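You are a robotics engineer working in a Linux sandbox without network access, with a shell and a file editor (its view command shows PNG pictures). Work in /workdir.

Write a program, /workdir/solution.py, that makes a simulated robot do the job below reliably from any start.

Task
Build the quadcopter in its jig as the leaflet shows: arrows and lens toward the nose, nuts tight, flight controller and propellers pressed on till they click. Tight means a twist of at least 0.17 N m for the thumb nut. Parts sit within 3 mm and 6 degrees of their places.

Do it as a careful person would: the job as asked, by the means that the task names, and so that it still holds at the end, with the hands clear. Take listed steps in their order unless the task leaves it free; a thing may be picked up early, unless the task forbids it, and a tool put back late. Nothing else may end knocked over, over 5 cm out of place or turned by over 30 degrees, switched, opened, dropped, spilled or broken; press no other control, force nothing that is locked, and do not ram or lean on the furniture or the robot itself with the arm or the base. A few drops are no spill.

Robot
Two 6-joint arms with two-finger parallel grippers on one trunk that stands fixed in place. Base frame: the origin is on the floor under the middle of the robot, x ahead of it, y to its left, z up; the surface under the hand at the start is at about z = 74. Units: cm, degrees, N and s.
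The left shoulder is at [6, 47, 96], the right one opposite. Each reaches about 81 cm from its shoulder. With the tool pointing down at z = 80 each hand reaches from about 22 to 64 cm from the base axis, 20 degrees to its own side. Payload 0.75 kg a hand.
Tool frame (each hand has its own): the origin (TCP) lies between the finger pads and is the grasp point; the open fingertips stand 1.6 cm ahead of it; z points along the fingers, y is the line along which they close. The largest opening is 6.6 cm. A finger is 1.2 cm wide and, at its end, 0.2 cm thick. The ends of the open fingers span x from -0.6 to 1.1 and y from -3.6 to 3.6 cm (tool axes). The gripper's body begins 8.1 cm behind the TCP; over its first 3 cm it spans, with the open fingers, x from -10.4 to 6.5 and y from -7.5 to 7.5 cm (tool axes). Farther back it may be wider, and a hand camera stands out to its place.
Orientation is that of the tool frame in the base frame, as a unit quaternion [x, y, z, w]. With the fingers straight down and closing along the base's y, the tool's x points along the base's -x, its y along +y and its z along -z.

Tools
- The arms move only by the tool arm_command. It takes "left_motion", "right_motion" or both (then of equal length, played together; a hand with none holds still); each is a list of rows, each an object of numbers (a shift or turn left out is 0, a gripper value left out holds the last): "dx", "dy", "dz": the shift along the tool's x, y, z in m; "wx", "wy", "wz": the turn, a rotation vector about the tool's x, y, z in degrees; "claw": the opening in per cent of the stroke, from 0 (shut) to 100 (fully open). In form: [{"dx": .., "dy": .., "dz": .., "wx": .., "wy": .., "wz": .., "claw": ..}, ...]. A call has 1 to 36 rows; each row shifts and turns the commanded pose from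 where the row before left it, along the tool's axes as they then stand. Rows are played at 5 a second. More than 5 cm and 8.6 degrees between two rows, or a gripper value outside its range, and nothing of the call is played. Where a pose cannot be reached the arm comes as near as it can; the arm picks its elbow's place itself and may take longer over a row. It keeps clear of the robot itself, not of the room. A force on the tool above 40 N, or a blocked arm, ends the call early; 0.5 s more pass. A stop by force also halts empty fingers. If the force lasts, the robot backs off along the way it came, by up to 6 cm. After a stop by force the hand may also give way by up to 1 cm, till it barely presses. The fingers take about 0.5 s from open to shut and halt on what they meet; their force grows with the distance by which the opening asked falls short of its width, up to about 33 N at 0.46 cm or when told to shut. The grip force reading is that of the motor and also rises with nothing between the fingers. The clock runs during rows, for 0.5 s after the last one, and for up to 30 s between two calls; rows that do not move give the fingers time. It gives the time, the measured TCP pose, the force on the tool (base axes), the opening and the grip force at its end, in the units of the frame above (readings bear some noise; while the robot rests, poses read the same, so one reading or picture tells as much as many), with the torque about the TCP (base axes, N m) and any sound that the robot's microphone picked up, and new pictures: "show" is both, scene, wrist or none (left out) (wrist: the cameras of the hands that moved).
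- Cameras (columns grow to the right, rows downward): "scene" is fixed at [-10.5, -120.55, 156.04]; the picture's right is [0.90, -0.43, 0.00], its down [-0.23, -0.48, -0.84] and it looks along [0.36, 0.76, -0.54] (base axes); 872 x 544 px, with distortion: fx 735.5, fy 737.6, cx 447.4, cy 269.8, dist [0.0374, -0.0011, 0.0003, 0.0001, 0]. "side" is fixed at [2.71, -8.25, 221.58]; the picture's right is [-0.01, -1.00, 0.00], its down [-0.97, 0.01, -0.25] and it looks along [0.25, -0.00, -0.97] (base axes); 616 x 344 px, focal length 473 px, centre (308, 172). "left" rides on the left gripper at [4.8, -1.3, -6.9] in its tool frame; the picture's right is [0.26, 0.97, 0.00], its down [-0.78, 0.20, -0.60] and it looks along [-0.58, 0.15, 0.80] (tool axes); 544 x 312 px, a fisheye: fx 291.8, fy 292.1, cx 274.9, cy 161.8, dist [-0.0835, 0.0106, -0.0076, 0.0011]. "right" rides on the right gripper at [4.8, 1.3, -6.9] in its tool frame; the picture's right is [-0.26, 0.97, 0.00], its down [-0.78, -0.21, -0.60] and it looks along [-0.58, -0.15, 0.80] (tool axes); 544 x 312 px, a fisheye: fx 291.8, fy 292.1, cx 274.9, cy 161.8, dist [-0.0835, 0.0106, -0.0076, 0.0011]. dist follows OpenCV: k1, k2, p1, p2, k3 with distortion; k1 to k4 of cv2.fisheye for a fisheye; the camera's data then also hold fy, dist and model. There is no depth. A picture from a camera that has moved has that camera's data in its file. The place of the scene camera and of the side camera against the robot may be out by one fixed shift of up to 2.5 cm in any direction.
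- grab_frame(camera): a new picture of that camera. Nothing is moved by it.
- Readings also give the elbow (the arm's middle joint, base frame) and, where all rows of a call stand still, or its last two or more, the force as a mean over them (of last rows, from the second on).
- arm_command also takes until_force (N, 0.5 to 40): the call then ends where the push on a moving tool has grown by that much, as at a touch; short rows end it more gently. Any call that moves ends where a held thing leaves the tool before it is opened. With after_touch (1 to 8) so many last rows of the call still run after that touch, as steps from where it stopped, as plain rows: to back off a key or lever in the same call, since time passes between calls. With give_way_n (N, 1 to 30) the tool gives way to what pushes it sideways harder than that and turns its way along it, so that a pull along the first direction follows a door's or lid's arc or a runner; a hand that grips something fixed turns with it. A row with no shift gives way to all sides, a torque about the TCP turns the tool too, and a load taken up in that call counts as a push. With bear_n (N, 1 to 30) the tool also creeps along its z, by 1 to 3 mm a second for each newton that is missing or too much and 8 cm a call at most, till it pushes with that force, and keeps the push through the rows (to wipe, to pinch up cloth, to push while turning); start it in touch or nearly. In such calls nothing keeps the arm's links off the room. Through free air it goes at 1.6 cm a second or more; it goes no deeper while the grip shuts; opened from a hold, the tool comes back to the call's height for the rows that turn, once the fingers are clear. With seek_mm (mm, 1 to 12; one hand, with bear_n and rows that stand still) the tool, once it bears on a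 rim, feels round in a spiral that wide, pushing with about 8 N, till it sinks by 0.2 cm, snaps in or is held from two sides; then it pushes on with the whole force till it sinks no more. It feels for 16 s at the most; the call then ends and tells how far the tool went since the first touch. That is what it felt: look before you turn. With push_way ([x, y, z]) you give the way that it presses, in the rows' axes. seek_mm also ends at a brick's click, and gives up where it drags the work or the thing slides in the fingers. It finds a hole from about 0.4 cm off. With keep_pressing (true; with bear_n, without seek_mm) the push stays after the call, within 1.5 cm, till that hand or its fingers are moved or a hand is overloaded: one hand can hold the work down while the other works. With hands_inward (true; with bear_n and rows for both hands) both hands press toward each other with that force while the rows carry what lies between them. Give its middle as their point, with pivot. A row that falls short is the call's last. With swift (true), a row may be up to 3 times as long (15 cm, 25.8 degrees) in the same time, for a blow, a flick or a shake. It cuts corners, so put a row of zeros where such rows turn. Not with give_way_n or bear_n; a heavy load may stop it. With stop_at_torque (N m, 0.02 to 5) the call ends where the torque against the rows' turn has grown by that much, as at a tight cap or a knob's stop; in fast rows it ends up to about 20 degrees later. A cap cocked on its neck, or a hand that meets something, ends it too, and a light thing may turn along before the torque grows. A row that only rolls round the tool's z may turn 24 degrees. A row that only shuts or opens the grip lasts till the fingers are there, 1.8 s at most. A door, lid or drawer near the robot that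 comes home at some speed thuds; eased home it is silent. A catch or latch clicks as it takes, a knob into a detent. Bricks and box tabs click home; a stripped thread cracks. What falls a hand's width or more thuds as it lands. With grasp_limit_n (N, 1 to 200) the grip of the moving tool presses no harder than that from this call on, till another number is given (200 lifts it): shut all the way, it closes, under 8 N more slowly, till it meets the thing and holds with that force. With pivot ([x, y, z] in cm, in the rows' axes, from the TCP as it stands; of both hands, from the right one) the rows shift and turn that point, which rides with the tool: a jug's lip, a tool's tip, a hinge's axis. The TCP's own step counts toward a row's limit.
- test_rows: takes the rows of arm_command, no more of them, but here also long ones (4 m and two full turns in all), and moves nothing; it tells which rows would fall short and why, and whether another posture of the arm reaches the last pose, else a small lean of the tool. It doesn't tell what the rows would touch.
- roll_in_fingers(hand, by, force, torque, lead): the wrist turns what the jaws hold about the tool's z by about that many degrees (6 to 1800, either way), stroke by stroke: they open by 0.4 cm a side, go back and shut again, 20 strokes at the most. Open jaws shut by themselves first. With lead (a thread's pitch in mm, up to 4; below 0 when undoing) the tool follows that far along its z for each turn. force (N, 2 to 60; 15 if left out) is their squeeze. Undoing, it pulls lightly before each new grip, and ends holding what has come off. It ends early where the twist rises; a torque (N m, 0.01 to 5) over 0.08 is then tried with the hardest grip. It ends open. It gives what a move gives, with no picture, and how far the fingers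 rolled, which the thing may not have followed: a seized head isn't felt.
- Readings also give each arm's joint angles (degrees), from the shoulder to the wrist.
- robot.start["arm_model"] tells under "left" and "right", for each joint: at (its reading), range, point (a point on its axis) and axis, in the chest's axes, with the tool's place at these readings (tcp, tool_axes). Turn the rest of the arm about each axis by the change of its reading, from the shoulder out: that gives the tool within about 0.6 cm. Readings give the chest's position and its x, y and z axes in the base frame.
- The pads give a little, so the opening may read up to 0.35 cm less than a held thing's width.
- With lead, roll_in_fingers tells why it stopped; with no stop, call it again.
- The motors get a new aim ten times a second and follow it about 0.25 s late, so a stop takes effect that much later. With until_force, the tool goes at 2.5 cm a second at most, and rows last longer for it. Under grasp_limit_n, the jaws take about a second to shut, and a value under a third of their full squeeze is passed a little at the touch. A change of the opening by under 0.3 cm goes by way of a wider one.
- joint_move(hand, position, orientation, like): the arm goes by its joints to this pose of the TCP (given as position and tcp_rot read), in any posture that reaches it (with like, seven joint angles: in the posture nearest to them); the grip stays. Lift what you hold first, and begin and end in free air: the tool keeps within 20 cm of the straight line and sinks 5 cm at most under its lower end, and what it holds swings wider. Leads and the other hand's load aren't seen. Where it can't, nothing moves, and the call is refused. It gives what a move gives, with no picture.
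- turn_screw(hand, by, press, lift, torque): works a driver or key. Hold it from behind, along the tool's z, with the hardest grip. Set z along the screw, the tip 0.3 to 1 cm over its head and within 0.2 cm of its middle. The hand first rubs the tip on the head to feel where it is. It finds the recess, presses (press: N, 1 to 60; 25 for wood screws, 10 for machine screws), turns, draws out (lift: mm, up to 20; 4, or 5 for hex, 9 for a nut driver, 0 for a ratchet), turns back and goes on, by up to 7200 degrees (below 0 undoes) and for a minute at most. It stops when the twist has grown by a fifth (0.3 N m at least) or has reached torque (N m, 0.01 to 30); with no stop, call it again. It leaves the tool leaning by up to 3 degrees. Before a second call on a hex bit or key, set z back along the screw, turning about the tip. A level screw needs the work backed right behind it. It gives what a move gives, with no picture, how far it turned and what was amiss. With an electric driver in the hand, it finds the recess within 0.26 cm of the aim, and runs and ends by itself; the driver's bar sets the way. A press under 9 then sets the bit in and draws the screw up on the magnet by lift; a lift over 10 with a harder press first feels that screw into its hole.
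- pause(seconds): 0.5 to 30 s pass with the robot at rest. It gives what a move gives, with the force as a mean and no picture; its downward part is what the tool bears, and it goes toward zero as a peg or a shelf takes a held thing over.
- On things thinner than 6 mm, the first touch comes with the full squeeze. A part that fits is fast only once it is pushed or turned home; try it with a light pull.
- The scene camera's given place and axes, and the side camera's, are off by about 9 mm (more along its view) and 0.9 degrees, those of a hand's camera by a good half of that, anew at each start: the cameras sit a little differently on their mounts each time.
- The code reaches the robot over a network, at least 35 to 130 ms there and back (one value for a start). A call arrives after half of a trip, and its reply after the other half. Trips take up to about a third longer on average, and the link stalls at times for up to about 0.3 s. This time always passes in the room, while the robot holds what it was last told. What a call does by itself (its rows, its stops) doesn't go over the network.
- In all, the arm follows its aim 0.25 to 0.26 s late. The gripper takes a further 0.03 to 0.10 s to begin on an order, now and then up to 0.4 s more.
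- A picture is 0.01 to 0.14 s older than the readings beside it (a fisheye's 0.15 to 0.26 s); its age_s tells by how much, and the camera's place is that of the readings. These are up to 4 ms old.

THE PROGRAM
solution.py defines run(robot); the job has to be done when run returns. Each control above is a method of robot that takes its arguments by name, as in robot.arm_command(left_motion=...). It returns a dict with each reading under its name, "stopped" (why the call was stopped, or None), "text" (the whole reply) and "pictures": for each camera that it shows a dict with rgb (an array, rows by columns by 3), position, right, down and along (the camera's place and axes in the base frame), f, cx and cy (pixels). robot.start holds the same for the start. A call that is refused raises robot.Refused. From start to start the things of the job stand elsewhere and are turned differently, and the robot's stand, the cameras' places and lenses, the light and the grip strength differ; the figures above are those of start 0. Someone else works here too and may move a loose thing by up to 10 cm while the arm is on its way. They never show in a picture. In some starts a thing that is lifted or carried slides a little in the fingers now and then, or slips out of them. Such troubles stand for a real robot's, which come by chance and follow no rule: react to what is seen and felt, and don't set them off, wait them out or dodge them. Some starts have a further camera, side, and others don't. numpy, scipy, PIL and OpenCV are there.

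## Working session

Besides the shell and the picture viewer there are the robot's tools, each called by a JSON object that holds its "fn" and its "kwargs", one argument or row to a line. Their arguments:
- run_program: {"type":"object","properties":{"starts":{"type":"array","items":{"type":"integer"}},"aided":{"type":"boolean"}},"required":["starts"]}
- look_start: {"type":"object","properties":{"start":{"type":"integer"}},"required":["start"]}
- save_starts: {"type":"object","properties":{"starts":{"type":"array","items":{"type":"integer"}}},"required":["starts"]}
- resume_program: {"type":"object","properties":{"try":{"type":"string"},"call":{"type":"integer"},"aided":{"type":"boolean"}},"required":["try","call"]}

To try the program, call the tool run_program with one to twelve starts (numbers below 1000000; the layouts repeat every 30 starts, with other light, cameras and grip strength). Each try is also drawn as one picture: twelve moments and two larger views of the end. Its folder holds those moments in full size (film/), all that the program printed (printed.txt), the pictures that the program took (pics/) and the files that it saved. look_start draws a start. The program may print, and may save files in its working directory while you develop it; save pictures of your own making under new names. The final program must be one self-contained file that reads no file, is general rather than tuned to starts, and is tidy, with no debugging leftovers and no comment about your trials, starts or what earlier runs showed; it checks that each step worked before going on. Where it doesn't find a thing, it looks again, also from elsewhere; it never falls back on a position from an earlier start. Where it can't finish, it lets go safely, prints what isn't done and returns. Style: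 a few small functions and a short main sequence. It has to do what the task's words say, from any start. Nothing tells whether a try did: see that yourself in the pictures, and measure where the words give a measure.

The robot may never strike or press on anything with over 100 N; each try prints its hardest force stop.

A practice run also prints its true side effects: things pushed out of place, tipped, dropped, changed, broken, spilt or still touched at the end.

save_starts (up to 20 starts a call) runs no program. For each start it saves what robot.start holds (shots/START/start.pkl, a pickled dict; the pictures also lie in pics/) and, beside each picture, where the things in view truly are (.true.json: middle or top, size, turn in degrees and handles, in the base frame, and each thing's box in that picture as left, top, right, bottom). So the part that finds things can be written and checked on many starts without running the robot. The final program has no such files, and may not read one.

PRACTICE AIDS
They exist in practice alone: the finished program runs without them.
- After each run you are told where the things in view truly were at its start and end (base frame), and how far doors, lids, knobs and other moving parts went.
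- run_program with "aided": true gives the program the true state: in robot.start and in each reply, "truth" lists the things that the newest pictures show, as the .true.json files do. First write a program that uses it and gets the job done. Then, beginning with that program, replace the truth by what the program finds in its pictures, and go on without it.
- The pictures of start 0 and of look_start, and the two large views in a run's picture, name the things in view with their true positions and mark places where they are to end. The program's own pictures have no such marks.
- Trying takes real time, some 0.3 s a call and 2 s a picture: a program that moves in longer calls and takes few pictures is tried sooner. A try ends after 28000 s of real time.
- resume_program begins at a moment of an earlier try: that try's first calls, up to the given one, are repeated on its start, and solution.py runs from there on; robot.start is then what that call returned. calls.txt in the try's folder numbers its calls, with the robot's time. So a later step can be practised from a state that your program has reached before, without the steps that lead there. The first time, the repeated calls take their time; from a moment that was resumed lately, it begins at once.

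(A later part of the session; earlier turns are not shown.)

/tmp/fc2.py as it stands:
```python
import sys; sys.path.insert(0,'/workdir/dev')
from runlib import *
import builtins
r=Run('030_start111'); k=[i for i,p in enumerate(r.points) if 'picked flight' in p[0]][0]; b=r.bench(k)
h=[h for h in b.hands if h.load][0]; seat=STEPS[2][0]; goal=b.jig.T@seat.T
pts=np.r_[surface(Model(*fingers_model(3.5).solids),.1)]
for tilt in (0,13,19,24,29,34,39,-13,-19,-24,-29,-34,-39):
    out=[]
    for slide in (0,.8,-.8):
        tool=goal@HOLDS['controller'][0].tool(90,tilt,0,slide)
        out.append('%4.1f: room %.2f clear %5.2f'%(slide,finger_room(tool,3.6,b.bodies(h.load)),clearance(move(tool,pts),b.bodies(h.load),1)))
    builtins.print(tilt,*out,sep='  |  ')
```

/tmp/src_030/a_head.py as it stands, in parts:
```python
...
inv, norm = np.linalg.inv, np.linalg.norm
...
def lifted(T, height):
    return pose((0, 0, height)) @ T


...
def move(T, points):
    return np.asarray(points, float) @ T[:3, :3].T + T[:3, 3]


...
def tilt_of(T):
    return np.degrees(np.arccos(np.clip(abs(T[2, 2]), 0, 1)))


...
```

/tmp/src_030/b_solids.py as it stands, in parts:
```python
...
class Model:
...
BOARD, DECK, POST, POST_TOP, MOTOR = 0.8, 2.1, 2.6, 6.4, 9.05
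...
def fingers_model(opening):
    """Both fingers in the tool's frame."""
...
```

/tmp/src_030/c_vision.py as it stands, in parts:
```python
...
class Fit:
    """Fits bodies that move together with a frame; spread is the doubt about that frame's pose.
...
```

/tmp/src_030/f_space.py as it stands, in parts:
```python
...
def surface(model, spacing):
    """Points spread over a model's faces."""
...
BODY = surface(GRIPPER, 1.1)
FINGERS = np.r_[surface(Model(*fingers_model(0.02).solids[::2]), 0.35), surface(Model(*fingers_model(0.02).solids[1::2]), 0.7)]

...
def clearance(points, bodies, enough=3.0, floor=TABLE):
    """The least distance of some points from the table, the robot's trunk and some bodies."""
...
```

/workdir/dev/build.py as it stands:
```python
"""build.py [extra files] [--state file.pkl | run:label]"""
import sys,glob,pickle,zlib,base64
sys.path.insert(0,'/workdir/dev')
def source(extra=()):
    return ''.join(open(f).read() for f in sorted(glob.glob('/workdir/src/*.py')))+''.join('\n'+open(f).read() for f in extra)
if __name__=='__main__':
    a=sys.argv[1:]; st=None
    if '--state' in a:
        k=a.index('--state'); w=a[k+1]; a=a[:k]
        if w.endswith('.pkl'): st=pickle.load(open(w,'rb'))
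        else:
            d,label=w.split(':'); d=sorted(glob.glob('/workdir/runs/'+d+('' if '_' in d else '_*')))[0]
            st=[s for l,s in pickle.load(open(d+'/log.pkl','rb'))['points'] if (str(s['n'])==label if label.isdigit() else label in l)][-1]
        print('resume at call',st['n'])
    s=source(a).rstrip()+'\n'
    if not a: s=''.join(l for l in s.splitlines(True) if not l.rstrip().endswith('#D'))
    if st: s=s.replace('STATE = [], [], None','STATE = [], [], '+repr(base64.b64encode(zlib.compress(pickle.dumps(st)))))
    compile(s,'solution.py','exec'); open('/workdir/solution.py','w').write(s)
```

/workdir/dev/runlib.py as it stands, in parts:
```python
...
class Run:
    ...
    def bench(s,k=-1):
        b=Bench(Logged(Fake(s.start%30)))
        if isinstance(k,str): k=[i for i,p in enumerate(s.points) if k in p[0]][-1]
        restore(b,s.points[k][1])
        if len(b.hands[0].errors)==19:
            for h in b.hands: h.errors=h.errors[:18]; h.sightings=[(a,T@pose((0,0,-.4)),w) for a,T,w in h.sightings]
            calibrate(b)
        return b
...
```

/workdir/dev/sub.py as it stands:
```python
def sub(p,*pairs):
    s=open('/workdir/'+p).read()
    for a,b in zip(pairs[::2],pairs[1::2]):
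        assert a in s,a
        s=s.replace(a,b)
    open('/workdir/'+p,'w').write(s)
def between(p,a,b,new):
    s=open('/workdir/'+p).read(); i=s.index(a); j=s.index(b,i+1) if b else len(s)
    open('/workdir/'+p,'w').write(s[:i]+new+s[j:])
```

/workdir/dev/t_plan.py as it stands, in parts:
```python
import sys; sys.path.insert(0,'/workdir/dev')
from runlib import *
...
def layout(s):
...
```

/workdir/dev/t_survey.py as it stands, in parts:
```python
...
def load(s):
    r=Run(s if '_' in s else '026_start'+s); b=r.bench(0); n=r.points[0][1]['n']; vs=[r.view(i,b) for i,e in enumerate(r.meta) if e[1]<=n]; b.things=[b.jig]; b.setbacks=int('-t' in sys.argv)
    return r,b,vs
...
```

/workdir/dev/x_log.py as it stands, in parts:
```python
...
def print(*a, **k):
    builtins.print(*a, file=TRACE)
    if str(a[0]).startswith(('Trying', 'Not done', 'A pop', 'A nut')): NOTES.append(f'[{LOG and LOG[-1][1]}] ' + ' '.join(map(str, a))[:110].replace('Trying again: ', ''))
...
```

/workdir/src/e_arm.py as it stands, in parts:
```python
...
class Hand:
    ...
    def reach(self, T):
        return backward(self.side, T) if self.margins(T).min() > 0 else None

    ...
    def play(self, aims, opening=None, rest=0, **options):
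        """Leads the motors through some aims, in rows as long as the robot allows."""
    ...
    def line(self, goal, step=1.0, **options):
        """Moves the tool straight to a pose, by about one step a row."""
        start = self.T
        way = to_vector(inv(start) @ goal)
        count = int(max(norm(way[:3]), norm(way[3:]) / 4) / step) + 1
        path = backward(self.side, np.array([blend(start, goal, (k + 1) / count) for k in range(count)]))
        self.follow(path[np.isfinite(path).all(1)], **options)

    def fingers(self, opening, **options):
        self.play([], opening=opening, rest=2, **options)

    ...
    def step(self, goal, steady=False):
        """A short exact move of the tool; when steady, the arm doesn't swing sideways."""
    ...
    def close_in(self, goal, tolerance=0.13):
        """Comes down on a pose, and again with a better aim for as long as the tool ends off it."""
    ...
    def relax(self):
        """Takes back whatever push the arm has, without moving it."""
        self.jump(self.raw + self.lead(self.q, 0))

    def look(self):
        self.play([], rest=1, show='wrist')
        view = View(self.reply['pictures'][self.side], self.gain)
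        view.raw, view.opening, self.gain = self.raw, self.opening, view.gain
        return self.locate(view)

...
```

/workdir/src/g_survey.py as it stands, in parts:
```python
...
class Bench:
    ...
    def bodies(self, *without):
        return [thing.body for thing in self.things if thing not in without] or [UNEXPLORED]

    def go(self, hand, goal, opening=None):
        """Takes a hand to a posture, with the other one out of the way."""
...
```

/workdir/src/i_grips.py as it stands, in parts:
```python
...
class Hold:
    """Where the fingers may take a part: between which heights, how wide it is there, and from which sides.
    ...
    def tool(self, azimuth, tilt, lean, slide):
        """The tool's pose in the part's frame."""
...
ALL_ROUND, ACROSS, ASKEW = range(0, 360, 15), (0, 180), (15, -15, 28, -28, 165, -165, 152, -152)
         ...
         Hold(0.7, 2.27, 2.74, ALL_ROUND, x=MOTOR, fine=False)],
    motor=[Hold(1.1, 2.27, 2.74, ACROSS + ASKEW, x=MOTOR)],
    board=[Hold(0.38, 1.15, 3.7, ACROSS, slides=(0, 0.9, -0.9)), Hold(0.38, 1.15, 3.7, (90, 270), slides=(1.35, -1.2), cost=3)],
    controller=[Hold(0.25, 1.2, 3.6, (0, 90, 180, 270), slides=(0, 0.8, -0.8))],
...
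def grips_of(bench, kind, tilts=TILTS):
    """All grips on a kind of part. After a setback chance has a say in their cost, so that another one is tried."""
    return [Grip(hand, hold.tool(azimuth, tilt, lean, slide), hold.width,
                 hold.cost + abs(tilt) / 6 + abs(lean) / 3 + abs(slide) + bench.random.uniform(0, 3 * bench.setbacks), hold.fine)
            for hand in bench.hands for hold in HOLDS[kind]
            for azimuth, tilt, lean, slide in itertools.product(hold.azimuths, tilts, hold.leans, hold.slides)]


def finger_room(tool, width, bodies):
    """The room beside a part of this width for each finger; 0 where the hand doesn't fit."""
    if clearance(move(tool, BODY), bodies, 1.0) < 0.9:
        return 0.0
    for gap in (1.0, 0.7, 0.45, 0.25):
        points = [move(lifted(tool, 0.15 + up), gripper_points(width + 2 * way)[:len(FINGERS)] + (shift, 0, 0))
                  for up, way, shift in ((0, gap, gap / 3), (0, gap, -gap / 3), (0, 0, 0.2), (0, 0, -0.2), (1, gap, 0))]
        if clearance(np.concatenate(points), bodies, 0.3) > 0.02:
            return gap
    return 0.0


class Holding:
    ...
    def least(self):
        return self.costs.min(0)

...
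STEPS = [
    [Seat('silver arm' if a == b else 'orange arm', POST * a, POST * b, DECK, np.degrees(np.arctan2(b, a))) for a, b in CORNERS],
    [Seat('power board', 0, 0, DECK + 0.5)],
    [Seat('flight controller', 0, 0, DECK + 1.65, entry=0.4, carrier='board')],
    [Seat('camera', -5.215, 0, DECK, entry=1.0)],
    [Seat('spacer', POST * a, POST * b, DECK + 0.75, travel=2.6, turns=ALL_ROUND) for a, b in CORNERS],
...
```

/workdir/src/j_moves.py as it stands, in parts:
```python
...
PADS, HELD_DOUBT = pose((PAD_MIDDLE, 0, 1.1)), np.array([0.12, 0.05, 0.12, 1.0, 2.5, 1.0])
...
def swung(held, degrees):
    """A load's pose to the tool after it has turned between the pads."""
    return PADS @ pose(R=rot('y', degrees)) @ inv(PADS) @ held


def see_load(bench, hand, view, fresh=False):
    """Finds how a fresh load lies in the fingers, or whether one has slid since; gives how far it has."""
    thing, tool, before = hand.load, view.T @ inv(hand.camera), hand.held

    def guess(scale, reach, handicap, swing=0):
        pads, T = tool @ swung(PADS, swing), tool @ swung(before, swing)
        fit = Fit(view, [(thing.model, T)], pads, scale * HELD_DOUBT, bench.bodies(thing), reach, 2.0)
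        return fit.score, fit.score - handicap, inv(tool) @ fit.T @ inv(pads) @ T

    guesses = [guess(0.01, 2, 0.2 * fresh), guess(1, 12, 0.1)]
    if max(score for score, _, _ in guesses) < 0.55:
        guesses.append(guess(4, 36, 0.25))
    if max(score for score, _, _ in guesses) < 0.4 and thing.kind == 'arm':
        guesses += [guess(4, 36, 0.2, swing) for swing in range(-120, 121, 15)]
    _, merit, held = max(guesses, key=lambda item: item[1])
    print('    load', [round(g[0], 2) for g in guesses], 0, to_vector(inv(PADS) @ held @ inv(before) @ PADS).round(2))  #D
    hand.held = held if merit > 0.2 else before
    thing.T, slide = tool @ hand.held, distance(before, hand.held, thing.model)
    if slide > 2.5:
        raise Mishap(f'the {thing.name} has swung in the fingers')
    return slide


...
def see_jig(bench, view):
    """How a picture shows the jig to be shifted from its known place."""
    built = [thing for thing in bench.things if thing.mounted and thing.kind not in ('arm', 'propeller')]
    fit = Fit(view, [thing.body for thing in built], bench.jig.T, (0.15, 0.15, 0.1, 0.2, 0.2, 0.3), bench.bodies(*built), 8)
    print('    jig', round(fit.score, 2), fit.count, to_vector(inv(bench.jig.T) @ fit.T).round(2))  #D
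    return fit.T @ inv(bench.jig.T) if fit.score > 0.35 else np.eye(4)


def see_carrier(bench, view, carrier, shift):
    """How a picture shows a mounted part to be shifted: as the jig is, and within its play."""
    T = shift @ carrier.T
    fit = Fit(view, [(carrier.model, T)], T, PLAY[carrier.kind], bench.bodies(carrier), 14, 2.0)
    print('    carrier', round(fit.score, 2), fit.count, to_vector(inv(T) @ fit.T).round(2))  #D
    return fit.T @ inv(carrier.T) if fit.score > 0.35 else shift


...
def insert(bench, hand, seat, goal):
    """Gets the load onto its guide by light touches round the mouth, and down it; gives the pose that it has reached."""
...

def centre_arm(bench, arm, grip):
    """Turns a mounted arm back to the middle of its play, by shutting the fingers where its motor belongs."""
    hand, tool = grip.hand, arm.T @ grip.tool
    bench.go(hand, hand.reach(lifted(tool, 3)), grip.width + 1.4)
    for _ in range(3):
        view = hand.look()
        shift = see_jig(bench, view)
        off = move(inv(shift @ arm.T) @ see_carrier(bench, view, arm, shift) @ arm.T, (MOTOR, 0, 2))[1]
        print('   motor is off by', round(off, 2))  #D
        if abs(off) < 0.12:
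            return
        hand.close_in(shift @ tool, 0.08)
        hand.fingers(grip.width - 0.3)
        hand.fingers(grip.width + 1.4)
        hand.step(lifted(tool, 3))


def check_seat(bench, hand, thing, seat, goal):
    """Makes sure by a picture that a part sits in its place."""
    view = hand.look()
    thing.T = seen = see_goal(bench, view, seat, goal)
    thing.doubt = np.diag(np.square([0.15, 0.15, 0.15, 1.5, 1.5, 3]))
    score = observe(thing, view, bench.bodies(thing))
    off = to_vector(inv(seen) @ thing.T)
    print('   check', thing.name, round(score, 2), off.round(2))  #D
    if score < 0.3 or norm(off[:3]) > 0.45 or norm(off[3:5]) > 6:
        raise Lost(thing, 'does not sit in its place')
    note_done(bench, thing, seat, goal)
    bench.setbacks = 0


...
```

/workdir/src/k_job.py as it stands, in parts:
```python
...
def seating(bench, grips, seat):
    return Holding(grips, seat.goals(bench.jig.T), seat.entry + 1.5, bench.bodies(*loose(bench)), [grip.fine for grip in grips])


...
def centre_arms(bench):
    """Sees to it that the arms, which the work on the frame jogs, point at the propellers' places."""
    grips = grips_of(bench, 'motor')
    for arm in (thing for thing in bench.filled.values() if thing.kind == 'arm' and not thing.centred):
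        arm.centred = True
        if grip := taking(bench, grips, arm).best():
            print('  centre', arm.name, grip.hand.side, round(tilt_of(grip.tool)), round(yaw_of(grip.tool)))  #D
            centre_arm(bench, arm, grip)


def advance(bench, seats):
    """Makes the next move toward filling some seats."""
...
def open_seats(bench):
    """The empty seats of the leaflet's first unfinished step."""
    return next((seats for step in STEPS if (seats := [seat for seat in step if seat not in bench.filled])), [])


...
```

View /tmp/a.png

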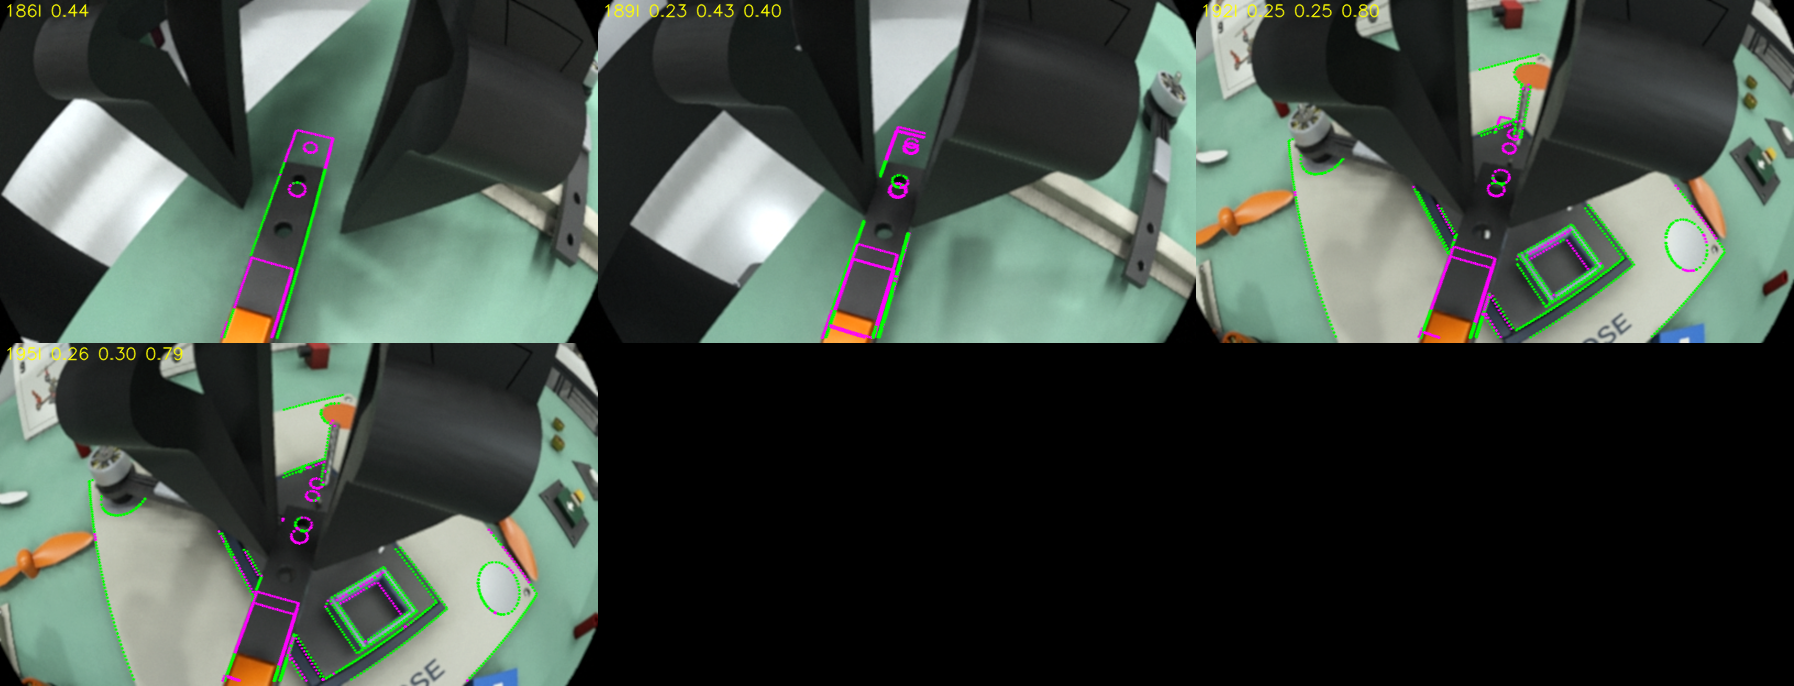

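```bash
cd /workdir; python3 - <<'E'
import sys; sys.path.insert(0,'/workdir/dev')
from sub import *
sub('src/j_moves.py',"for swing in range(-120, 121, 15)]","for swing in range(-90, 91, 15) if (tool @ swung(before, swing))[2, 0] < 0]")
E
python3 dev/build.py dev/x_log.py dev/x_job.py; export OMP_NUM_THREADS=1 OPENBLAS_NUM_THREADS=1; (python3 dev/t_plan.py 0 1 2 3 4 5 6 7 8 9 10 11 12 13 14 > /tmp/p1.txt 2>&1 &); timeout 570 python3 dev/t_plan.py 15 16 17 18 19 20 21 22 23 24 25 26 27 28 29 > /tmp/p2.txt 2>&1; cat /tmp/p1.txt /tmp/p2.txt | cut -c1-330
```

```text
15 [46.1 14.8] R:orapro(11,0) R:flicon(6,29) R:spaspa(1,0) R:spaspa(3,13) R:toppla(4,13) nl0/270 nl0/270 nl0/270 nl0/270 cl0/180 cl19/-15 cl0/0 cl0/180 R:whipro(1,0) 33
16 [46.1  2. ] R:silarm(10,0) R:silarm(6,7) R:camcam(1,0) nl0/270 nr7/120 nl13/135 nr19/90 cl0/0 cr29/-152 cl13/-28 cr0/0 R:whipro(9,9) 15
17 [46.1  6.8] R:orapro(17,46) R:oraarm(3,0) R:powboa(4,0) R:flicon(7,34) nl0/270 nl0/270 nl0/270 nl13/120 cl0/-28 cl0/0 cr0/0 14
18 [46.1 -3. ] R:whipro(5,0) R:silarm(4,0) R:oraarm(8,7) R:silarm(4,0) nr0/270 nr13/135 nr7/135 nl24/90 cl0/0 cr0/0 cr13/28 cl29/152 14
19 [46.1  2. ] R:orapro(33,47) R:whipro(5,0) R:oraarm(4,7) R:silarm(8,0) nl0/270 nr7/120 nl13/135 nr19/90 cl0/0 cr0/0 cr29/-152 cl13/-28 R:orapro(9,16) 22
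20 [46.1  0.2] R:orapro(4,0) R:whipro(8,0) R:oraarm(6,7) R:silarm(5,7) R:silarm(5,0) R:powboa(6,0) R:camcam(3,7) nl0/270 nr0/270 nl19/120 nr13/90 cl0/0 cr24/28 cr0/0 cl19/-28 17
21 [46.1  7. ] R:orapro(24,31) R:flicon(2,0) nl0/270 nl0/270 nl0/270 nl13/135 cl0/-28 cl0/0 cr0/0 R:whipro(18,46) 16
22 [50.5  1.8] R:whipro(4,0) R:silarm(12,7) M:silarm(9,29) R:oraarm(7,7) R:silarm(6,7) R:powboa(6,0) R:flicon(5,0) nl7/120 nr24/120 nl24/90 nr34/90 cl0/0 cl29/152 cr0/0 17
23 [46.1  2.8] R:whipro(8,13) R:silarm(9,0) R:oraarm(4,7) R:silarm(6,0) R:camcam(4,19) nl13/135 nl0/270 nl24/90 nl7/135 cl0/0 cl13/-28 cr29/-152 cr0/0 18
24 [46.1 -3. ] R:spaspa(12,43) R:orapro(14,11) R:silarm(7,19) R:oraarm(8,7) R:silarm(5,7) nr0/270 nr7/120 nr19/90 nr7/135 cr0/0 cl0/0 cr13/28 cl29/152 R:orapro(14,23) 24
25 [46.1 -2.6] R:orapro(5,0) R:whipro(26,47) R:silarm(5,7) R:silarm(5,7) R:flicon(6,24) nr0/270 nl13/135 nr13/135 nl24/90 cl0/0 cr13/28 cr0/0 cl29/152 R:whipro(14,39) 24
26 [46.1 11.8] R:orapro(13,19) R:whipro(6,19) R:flicon(1,0) R:camcam(1,0) R:spaspa(1,0) R:spaspa(1,0) nl0/270 nl0/270 nl0/270 nl0/270 cl0/180 cl24/-15 cl0/180 cl0/0 M:orapro(15,46) 35
27 [50.5 -3. ] R:whipro(6,0) R:silarm(6,0) R:oraarm(10,7) R:silarm(10,34) nr7/165 nr19/90 nr19/90 nr29/75 cl0/0 cr29/-152 cr0/0 12
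28 [46.1  7.2] R:whipro(13,29) R:powboa(4,0) R:flicon(1,0) R:camcam(2,7) nl0/270 nl0/270 nl0/270 nl13/135 cl0/-28 cl0/0 cr0/0 R:whipro(15,26) 15
29 [46.1 -2.8] R:flicon(11,39) R:oraarm(8,0) R:silarm(4,7) R:silarm(4,0) nr0/270 nr7/135 nr13/135 nl24/90 cl0/0 cr13/28 cr0/0 cl29/152 R:orapro(13,17) 17
```

```bash
cd /workdir; cat /tmp/p1.txt | cut -c1-330; python3 - <<'E'
import sys; sys.path.insert(0,'/workdir/dev')
from sub import *
between('src/j_moves.py','def centre_arm(','def check_seat(','''def centre_arm(bench, arm, grip):
    """Takes a mounted arm by its motor and turns it back to the middle of its play, if it is seen to be off that."""
    hand, wide = grip.hand, grip.width + 1.2
    bench.go(hand, hand.reach(lifted(arm.T @ grip.tool, 3)), wide)
    for _ in range(4):
        view = hand.look()
        shift = see_jig(bench, view)
        wanted, seen = shift @ arm.T, see_carrier(bench, view, arm, shift) @ arm.T
        print('   motor is off by', move(inv(wanted) @ seen, (MOTOR, 0, 2))[1].round(2))  #D
        if abs(move(inv(wanted) @ seen, (MOTOR, 0, 2))[1]) < 0.14:
            return
        hand.close_in(seen @ grip.tool)
        hand.fingers(0)
        hand.step(wanted @ grip.tool)
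        print('    moved', (10 * (hand.T - wanted @ grip.tool)[:3, 3]).round(1))  #D
        hand.relax()
        hand.fingers(wide)
        hand.step(lifted(wanted @ grip.tool, 3))


''')
sub('src/i_grips.py',"    motor=[Hold(1.1, 2.27, 2.74, ACROSS + ASKEW, x=MOTOR)],\n","")
sub('src/k_job.py',"grips = grips_of(bench, 'motor')","grips = [grip for grip in grips_of(bench, 'arm') if not grip.fine]")
E
cat > dev/x_test.py <<'E'

# experiment: let arms swing in the fingers, then knock mounted arms to the ends of their play and centre them
_mount, SWUNG = mount, []
def mount(bench, hand, seat, goal):
    if hand.load.kind == 'arm' and len(SWUNG) <= len(bench.filled) and len(SWUNG) < 3:
        SWUNG.append(1)
        try:
            hand.line(lifted(hand.T, (12, 12, 5)[len(SWUNG) - 1]))
        except Exception as e: print('no lift', e)
        for o in (1.36, 1.39, 1.41, 1.43):
            hand.play([], opening=o, rest=1); hand.play([], opening=0, rest=1)
            v = hand.look(); T = v.T @ inv(hand.camera)
            s = Fit(v, [(hand.load.model, T @ hand.held)], T @ PADS, HELD_DOUBT, bench.bodies(hand.load), 12, 2.0).score
            print('  LOOSEN', o, hand.opening, s)
            if s < 0.4: break
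    return _mount(bench, hand, seat, goal)
E
grep -n "grasp_limit" -r dev/*.py | head -5
```

```text
0 [46.1 -7.8] R:whipro(10,0) R:oraarm(1,7) R:silarm(2,7) nr0/270 nr0/270 nr0/270 nr7/120 cl0/0 cr0/28 cr0/0 R:orapro(12,23) 30
1 [50.5 12.2] R:whipro(14,29) R:orapro(14,24) R:silarm(5,13) R:oraarm(3,7) FAIL no way was found to bring a power board to its place 7
2 [50.5 12.8] R:orapro(14,24) R:oraarm(2,0) R:flicon(10,46) R:spaspa(2,0) R:spaspa(2,0) R:spaspa(15,46) R:toppla(1,0) nl0/270 nl0/270 nl0/270 nl7/120 cl7/-28 cl0/0 cl29/-152 cl0/180 R:whipro(1,0) R:orapro(21,23) M:orapro(9,46) 37
3 [46.1  2. ] R:whipro(4,0) R:silarm(3,0) nl0/270 nr7/120 nl13/135 nr19/90 cl0/0 cr29/-152 cl13/-28 cr0/0 15
4 [46.1  7.2] R:orapro(18,34) R:silarm(1,0) R:powboa(3,13) R:camcam(7,9) nl0/270 nl0/270 nl13/135 FAIL no nut is to be seen 39
5 [46.1  7.2] R:orapro(8,7) R:orapro(6,0) R:oraarm(3,7) R:powboa(6,13) R:camcam(24,48) nl0/270 nl0/270 nl0/270 nl13/135 cl0/-28 cl0/0 cr0/0 R:whipro(14,39) 37
6 [46.1  2. ] R:orapro(9,0) R:oraarm(4,7) R:silarm(10,7) R:silarm(7,7) nl0/270 nr7/120 nl13/135 nr19/90 cl0/0 cr29/-152 cl13/-28 cr0/0 15
7 [46.1  6.8] R:whipro(15,34) R:powboa(4,0) R:flicon(1,0) R:camcam(1,0) nl0/270 nl0/270 nl0/270 nl13/120 cl0/-28 cl0/0 cr0/0 16
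8 [46.1  7.2] R:orapro(8,0) R:powboa(6,24) nl0/270 nl0/270 nl0/270 nl13/135 cl0/-28 cl0/0 cr0/0 R:orapro(24,33) 15
9 [50.5  7. ] R:oraarm(4,0) R:silarm(12,7) M:silarm(11,46) R:silarm(5,7) R:powboa(4,7) R:flicon(2,0) R:camcam(3,13) nl0/270 nl7/120 nl13/135 nl24/90 cl0/0 cl19/-28 cr0/-152 18
10 [ 46.1 -12.8] R:silarm(2,7) R:oraarm(5,26) R:silarm(2,7) nr0/270 nr0/270 nr0/270 R:nutnut(1,0) nr0/270 cr0/180 cr24/180 cr0/180 cr0/0 14
11 [46.1 -3. ] R:whipro(4,0) R:silarm(6,0) R:silarm(8,7) nr0/270 nr7/120 nr19/90 nr7/135 cl0/0 cr13/28 cr0/0 cl29/152 15
12 [46.1  2. ] R:orapro(12,19) R:whipro(13,21) R:silarm(8,7) R:silarm(5,0) R:powboa(6,0) nl0/270 nr7/120 nl13/135 nr19/90 cl0/0 cr29/-152 cl13/-28 cr0/0 26
13 [50.5 -8.4] R:orapro(15,34) R:flicon(8,34) R:oraarm(5,0) R:silarm(4,7) R:silarm(4,7) nr0/270 nr7/135 nr7/165 nr19/90 cl0/152 cr13/28 cr0/0 R:orapro(35,40) R:whipro(16,16) 15
14 [46.1 -8.2] R:silarm(2,7) R:silarm(2,0) nr0/270 nr0/270 nr0/270 nr7/135 cr0/28 cl0/0 cr0/0 10
```

```bash
cd /workdir; python3 - <<'E'
import sys; sys.path.insert(0,'/workdir/dev')
from sub import *
sub('src/i_grips.py',"(0, 0, 0.2), (0, 0, -0.2)","(0, 0, gap / 3), (0, 0, -gap / 3)")
E
python3 dev/build.py dev/x_log.py dev/x_job.py; python3 /tmp/fc2.py; cat > /tmp/bd.py <<'E'
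import sys; sys.path.insert(0,'/workdir/dev')
from t_plan import *
import builtins
b=layout(1)
while len(b.filled)<4: advance(b,open_seats(b))
grips=grips_of(b,'board'); H=seating(b,grips,STEPS[1][0]); goal=H.poses[0]
pts=np.r_[surface(Model(*fingers_model(3.6).solids),.1)]
for k in np.argsort(H.least)[:40]:
    if H.least[k]<np.inf:
        g=grips[k]; builtins.print(g.hand.side,round(H.least[k],1),round(tilt_of(g.tool)),g.tool[:3,3].round(1),finger_room(goal@g.tool,3.7,H.bodies),round(clearance(move(goal@g.tool,pts),H.bodies,1),2))
E
python3 /tmp/bd.py
```

```text
0  |   0.0: room 1.00 clear  0.23  |   0.8: room 1.00 clear  0.23  |  -0.8: room 1.00 clear  0.23
13  |   0.0: room 1.00 clear  0.30  |   0.8: room 1.00 clear  0.30  |  -0.8: room 0.25 clear  0.02
19  |   0.0: room 1.00 clear  0.30  |   0.8: room 1.00 clear  0.30  |  -0.8: room 0.00 clear -0.11
24  |   0.0: room 1.00 clear  0.18  |   0.8: room 1.00 clear  0.30  |  -0.8: room 0.00 clear -0.19
29  |   0.0: room 1.00 clear  0.03  |   0.8: room 1.00 clear  0.29  |  -0.8: room 0.00 clear -0.18
34  |   0.0: room 0.00 clear -0.12  |   0.8: room 1.00 clear  0.23  |  -0.8: room 0.00 clear -0.19
39  |   0.0: room 0.00 clear -0.21  |   0.8: room 0.70 clear  0.04  |  -0.8: room 0.00 clear -0.19
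-13  |   0.0: room 1.00 clear  0.23  |   0.8: room 0.00 clear -0.09  |  -0.8: room 1.00 clear  0.23
-19  |   0.0: room 1.00 clear  0.20  |   0.8: room 0.00 clear -0.18  |  -0.8: room 1.00 clear  0.23
-24  |   0.0: room 0.70 clear  0.03  |   0.8: room 0.00 clear -0.20  |  -0.8: room 1.00 clear  0.23
-29  |   0.0: room 0.00 clear -0.15  |   0.8: room 0.00 clear -0.18  |  -0.8: room 1.00 clear  0.23
-34  |   0.0: room 0.00 clear -0.18  |   0.8: room 0.00 clear -0.18  |  -0.8: room 0.45 clear  0.04
-39  |   0.0: room 0.00 clear -0.18  |   0.8: room 0.00 clear -0.21  |  -0.8: room 0.00 clear -0.17
left 0.0 0 [0.3 0.  2. ] 1.0 0.41
left 0.0 0 [-0.3  0.   2. ] 1.0 0.41
left 0.4 0 [-1.2  0.   2. ] 0.25 0.0
left 0.4 0 [-0.6  0.   2. ] 0.7 0.15
left 0.4 0 [ 0.6 -0.   2. ] 0.7 0.15
left 0.5 0 [1.2 0.  2. ] 0.25 0.0
left 0.6 7 [-0.4  0.   2. ] 1.0 0.3
left 0.6 7 [0.1 0.  2.1] 1.0 0.47
left 1.0 7 [1.  0.  2.1] 1.0 0.34
left 1.0 7 [-0.8  0.   2.1] 0.0 -0.15
left 1.0 7 [ 0.5 -0.   2. ] 1.0 0.41
left 1.0 7 [-1.3  0.   2. ] 0.0 -0.19
left 1.1 13 [-0.6  0.   2. ] 0.45 0.04
left 1.1 13 [-0.   0.   2.2] 1.0 0.2
left 1.2 7 [-1.   0.   2.1] 1.0 0.34
left 1.5 13 [ 0.3 -0.   2. ] 1.0 0.41
left 1.5 13 [0.9 0.  2.2] 1.0 0.48
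left 1.5 13 [-0.9  0.   2.2] 0.0 -0.22
left 1.5 13 [-1.5  0.   2. ] 0.0 -0.21
left 1.6 7 [-0.5  0.   2. ] 1.0 0.41
left 1.6 19 [-0.7  0.   2. ] 0.0 -0.19
left 1.6 19 [-0.1  0.   2.2] 0.0 -0.04
left 1.6 7 [-0.1  0.   2.1] 1.0 0.47
left 2.0 24 [-0.8  0.   1.9] 0.0 -0.18
left 2.0 24 [-0.3  0.   2.2] 0.0 -0.2
left 2.0 19 [-1.   0.   2.2] 0.0 -0.19
left 2.0 19 [0.8 0.  2.2] 1.0 0.49
left 2.0 19 [-1.6  0.   2. ] 0.0 -0.2
left 2.0 19 [ 0.2 -0.   2. ] 1.0 0.28
left 2.1 0 [0.  0.9 2. ] 0.0 -0.11
left 2.1 0 [-0.  -0.9  2. ] 0.0 -0.11
left 2.2 0 [0.  1.6 2. ] 0.0 -0.2
left 2.3 0 [-0.  -1.6  2. ] 0.0 -0.2
left 2.4 29 [-0.4  0.   2.2] 0.0 -0.18
left 2.4 29 [-0.9  0.   1.9] 0.0 -0.19
left 2.4 24 [-1.7  0.   1.9] 0.0 -0.18
left 2.4 24 [0.6 0.  2.2] 1.0 0.23
left 2.4 24 [ 0.1 -0.   1.9] 0.45 0.02
left 2.4 24 [-1.2  0.   2.2] 0.0 -0.18
left 2.7 7 [-0.  -0.8  2. ] 1.0 0.24
```

```bash
cd /workdir; python3 - <<'E'
import sys; sys.path.insert(0,'/workdir/dev')
from sub import *
sub('src/f_space.py',"solids[::2]), 0.35)","solids[::2]), 0.25)")
E
python3 dev/build.py dev/x_log.py dev/x_job.py; python3 /tmp/fc2.py | sed -n '4,7p;10,12p';  export OMP_NUM_THREADS=1 OPENBLAS_NUM_THREADS=1; (python3 dev/t_plan.py 0 1 2 3 4 5 6 7 8 9 10 11 12 13 14 > /tmp/p1.txt 2>&1 &); timeout 570 python3 dev/t_plan.py 15 16 17 18 19 20 21 22 23 24 25 26 27 28 29 > /tmp/p2.txt 2>&1; sleep 20; cat /tmp/p1.txt /tmp/p2.txt | sed 's/ n[lr][0-9]*\/[0-9]*//g' | cut -c1-250
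```

```text
24  |   0.0: room 1.00 clear  0.18  |   0.8: room 1.00 clear  0.30  |  -0.8: room 0.00 clear -0.19
29  |   0.0: room 0.25 clear  0.03  |   0.8: room 1.00 clear  0.29  |  -0.8: room 0.00 clear -0.18
34  |   0.0: room 0.00 clear -0.12  |   0.8: room 1.00 clear  0.23  |  -0.8: room 0.00 clear -0.19
39  |   0.0: room 0.00 clear -0.21  |   0.8: room 0.25 clear  0.04  |  -0.8: room 0.00 clear -0.19
-24  |   0.0: room 0.45 clear  0.03  |   0.8: room 0.00 clear -0.20  |  -0.8: room 1.00 clear  0.23
-29  |   0.0: room 0.00 clear -0.15  |   0.8: room 0.00 clear -0.18  |  -0.8: room 1.00 clear  0.23
-34  |   0.0: room 0.00 clear -0.18  |   0.8: room 0.00 clear -0.18  |  -0.8: room 0.45 clear  0.04
15 [46.1 14.8] R:orapro(11,0) R:flicon(6,29) R:spaspa(1,0) R:spaspa(3,13) R:toppla(4,13) cl0/180 cl19/-15 cl0/-150 cl0/180 R:whipro(1,0) 38
16 [46.1  2. ] R:silarm(10,0) R:silarm(6,7) R:camcam(1,0) cl0/-165 cr19/-120 cl13/-120 cr0/-150 R:whipro(9,9) 19
17 [46.1  6.8] R:orapro(17,46) R:oraarm(3,0) R:powboa(4,0) R:flicon(7,34) cl0/-105 cl0/-150 cr24/105 cr0/-150 18
18 [46.1 -3. ] R:whipro(5,0) R:silarm(4,0) R:oraarm(8,7) R:silarm(4,0) cl0/-165 cr0/-150 cr7/60 cl19/-105 18
19 [46.1  2. ] R:orapro(34,47) R:whipro(5,0) R:oraarm(4,7) R:silarm(8,0) cl0/-150 cr0/-150 cr19/-105 cl7/-60 R:orapro(9,16) 31
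20 [46.1  0.2] R:orapro(4,0) R:whipro(8,0) R:oraarm(6,7) R:silarm(5,7) R:silarm(5,0) R:powboa(6,0) R:camcam(3,7) cl0/-165 cr13/105 cr0/-150 cl13/-105 23
21 [46.1  7. ] R:orapro(24,31) R:flicon(2,0) cl0/-105 cl0/-150 cr24/105 cr0/-150 R:whipro(18,46) 22
22 [50.5  1.8] R:whipro(4,0) R:silarm(12,7) M:silarm(9,29) R:oraarm(7,7) R:silarm(6,7) R:powboa(7,0) R:flicon(5,0) cl0/-150 cl19/-60 cr29/-105 cr0/-150 21
23 [46.1  2.8] R:whipro(8,13) R:silarm(9,0) R:oraarm(4,7) R:silarm(6,0) R:camcam(4,19) cl0/-150 cl7/-105 cr19/-90 cr0/-150 27
24 [46.1 -3. ] R:spaspa(12,43) R:orapro(14,11) R:silarm(7,19) R:oraarm(8,7) R:silarm(5,7) cr0/-150 cl0/-165 cr7/60 cl19/-105 R:orapro(14,23) 29
25 [46.1 -2.6] R:orapro(5,0) R:whipro(26,47) R:silarm(5,7) R:silarm(5,7) R:flicon(6,24) cl0/-165 cr7/60 cr0/-150 cl19/-105 R:whipro(14,39) 32
26 [46.1 11.8] R:orapro(13,19) R:whipro(6,19) R:flicon(1,0) R:camcam(1,0) R:spaspa(1,0) R:spaspa(1,0) cl0/180 cl24/-15 cl0/180 cl0/-150 M:orapro(15,46) 46
27 [50.5 -3. ] R:whipro(6,0) R:silarm(6,0) R:oraarm(10,7) R:silarm(10,34) cl0/-165 cl29/105 cr19/-105 cr0/-150 16
28 [46.1  7.2] R:whipro(13,29) R:powboa(4,0) R:flicon(1,0) R:camcam(2,7) cl0/-105 cl0/-150 cr0/-150 cr24/75 R:whipro(15,26) 20
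29 [46.1 -2.8] R:flicon(11,39) R:oraarm(8,0) R:silarm(4,7) R:silarm(4,0) cl0/-165 cr7/60 cr0/-150 cl19/-105 R:orapro(13,17) 22
```

```bash
cd /workdir; sleep 30; cat /tmp/p1.txt | sed 's/ n[lr][0-9]*\/[0-9]*//g' | cut -c1-250; ps aux | grep t_plan | head -3
```

```text
agent    10948  0.0  0.0   4320  2648 ?        S    06:07   0:00 grep t_plan
```

```bash
cd /workdir; while pgrep -f t_plan.py >/dev/null; do sleep 3; done; cat /tmp/p1.txt | sed 's/ n[lr][0-9]*\/[0-9]*//g' | cut -c1-250
```

```text
0 [46.1 -7.8] R:whipro(10,0) R:oraarm(1,7) R:silarm(2,7) cl29/-105 cl0/-165 cr0/45 cr0/-150 R:orapro(12,23) 43
1 [50.5 12.2] R:whipro(14,29) R:orapro(14,24) R:silarm(5,13) R:oraarm(3,7) FAIL no way was found to bring a power board to its place 9
2 [50.5 12.8] R:orapro(14,24) R:oraarm(2,0) R:flicon(10,46) R:spaspa(2,0) R:spaspa(2,0) R:spaspa(15,46) R:toppla(1,0) cl7/-120 cl0/-150 cl34/-150 cl0/180 R:whipro(1,0) R:orapro(21,23) M:orapro(9,46) 41
3 [46.1  2. ] R:whipro(4,0) R:silarm(3,0) cl0/-165 cr19/-120 cl7/-60 cr0/-150 22
4 [46.1  7.2] R:orapro(18,34) R:silarm(1,0) R:powboa(3,13) R:camcam(7,9) FAIL no nut is to be seen 64
5 [46.1  7.2] R:orapro(8,7) R:orapro(6,0) R:oraarm(3,7) R:powboa(6,13) R:camcam(24,48) cl0/-105 cl0/-150 cr0/-135 cr24/75 R:whipro(14,39) 57
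6 [46.1  2. ] R:orapro(9,0) R:oraarm(4,7) R:silarm(10,7) R:silarm(7,7) cl0/-165 cr19/-120 cl7/-60 cr0/-150 21
7 [46.1  6.8] R:whipro(15,34) R:powboa(4,0) R:flicon(1,0) R:camcam(1,0) cl0/-105 cl0/-150 cr0/-150 cr24/105 23
8 [46.1  7.2] R:orapro(8,0) R:powboa(6,24) cl0/-105 cl0/-150 cr24/75 cr0/-150 R:orapro(24,33) 24
9 [50.5  7. ] R:oraarm(4,0) R:silarm(12,7) M:silarm(11,46) R:silarm(6,7) R:powboa(4,7) R:flicon(2,0) R:camcam(3,13) cl0/-150 cr39/-105 cl13/105 cr0/-150 22
10 [ 46.1 -12.8] R:silarm(2,7) R:oraarm(5,26) R:silarm(2,7) R:nutnut(1,0) cr0/180 cr24/180 cr0/180 cr0/-165 18
11 [46.1 -3. ] R:whipro(4,0) R:silarm(6,0) R:silarm(8,7) cl0/-165 cr7/60 cr0/-150 cl19/-105 19
12 [46.1  2. ] R:orapro(12,19) R:whipro(13,24) R:silarm(8,7) R:silarm(5,0) R:powboa(6,0) cl0/-150 cr19/-120 cl13/-120 cr0/-150 38
13 [50.5 -8.4] R:orapro(15,34) R:flicon(8,34) R:oraarm(5,0) R:silarm(4,7) R:silarm(4,7) cl0/150 cr13/-135 cr0/-165 cl43/105 R:orapro(35,40) R:whipro(16,16) 25
14 [46.1 -8.2] R:silarm(2,7) R:silarm(2,0) cr0/15 cl0/-165 cr0/-150 cl29/-105 13
```

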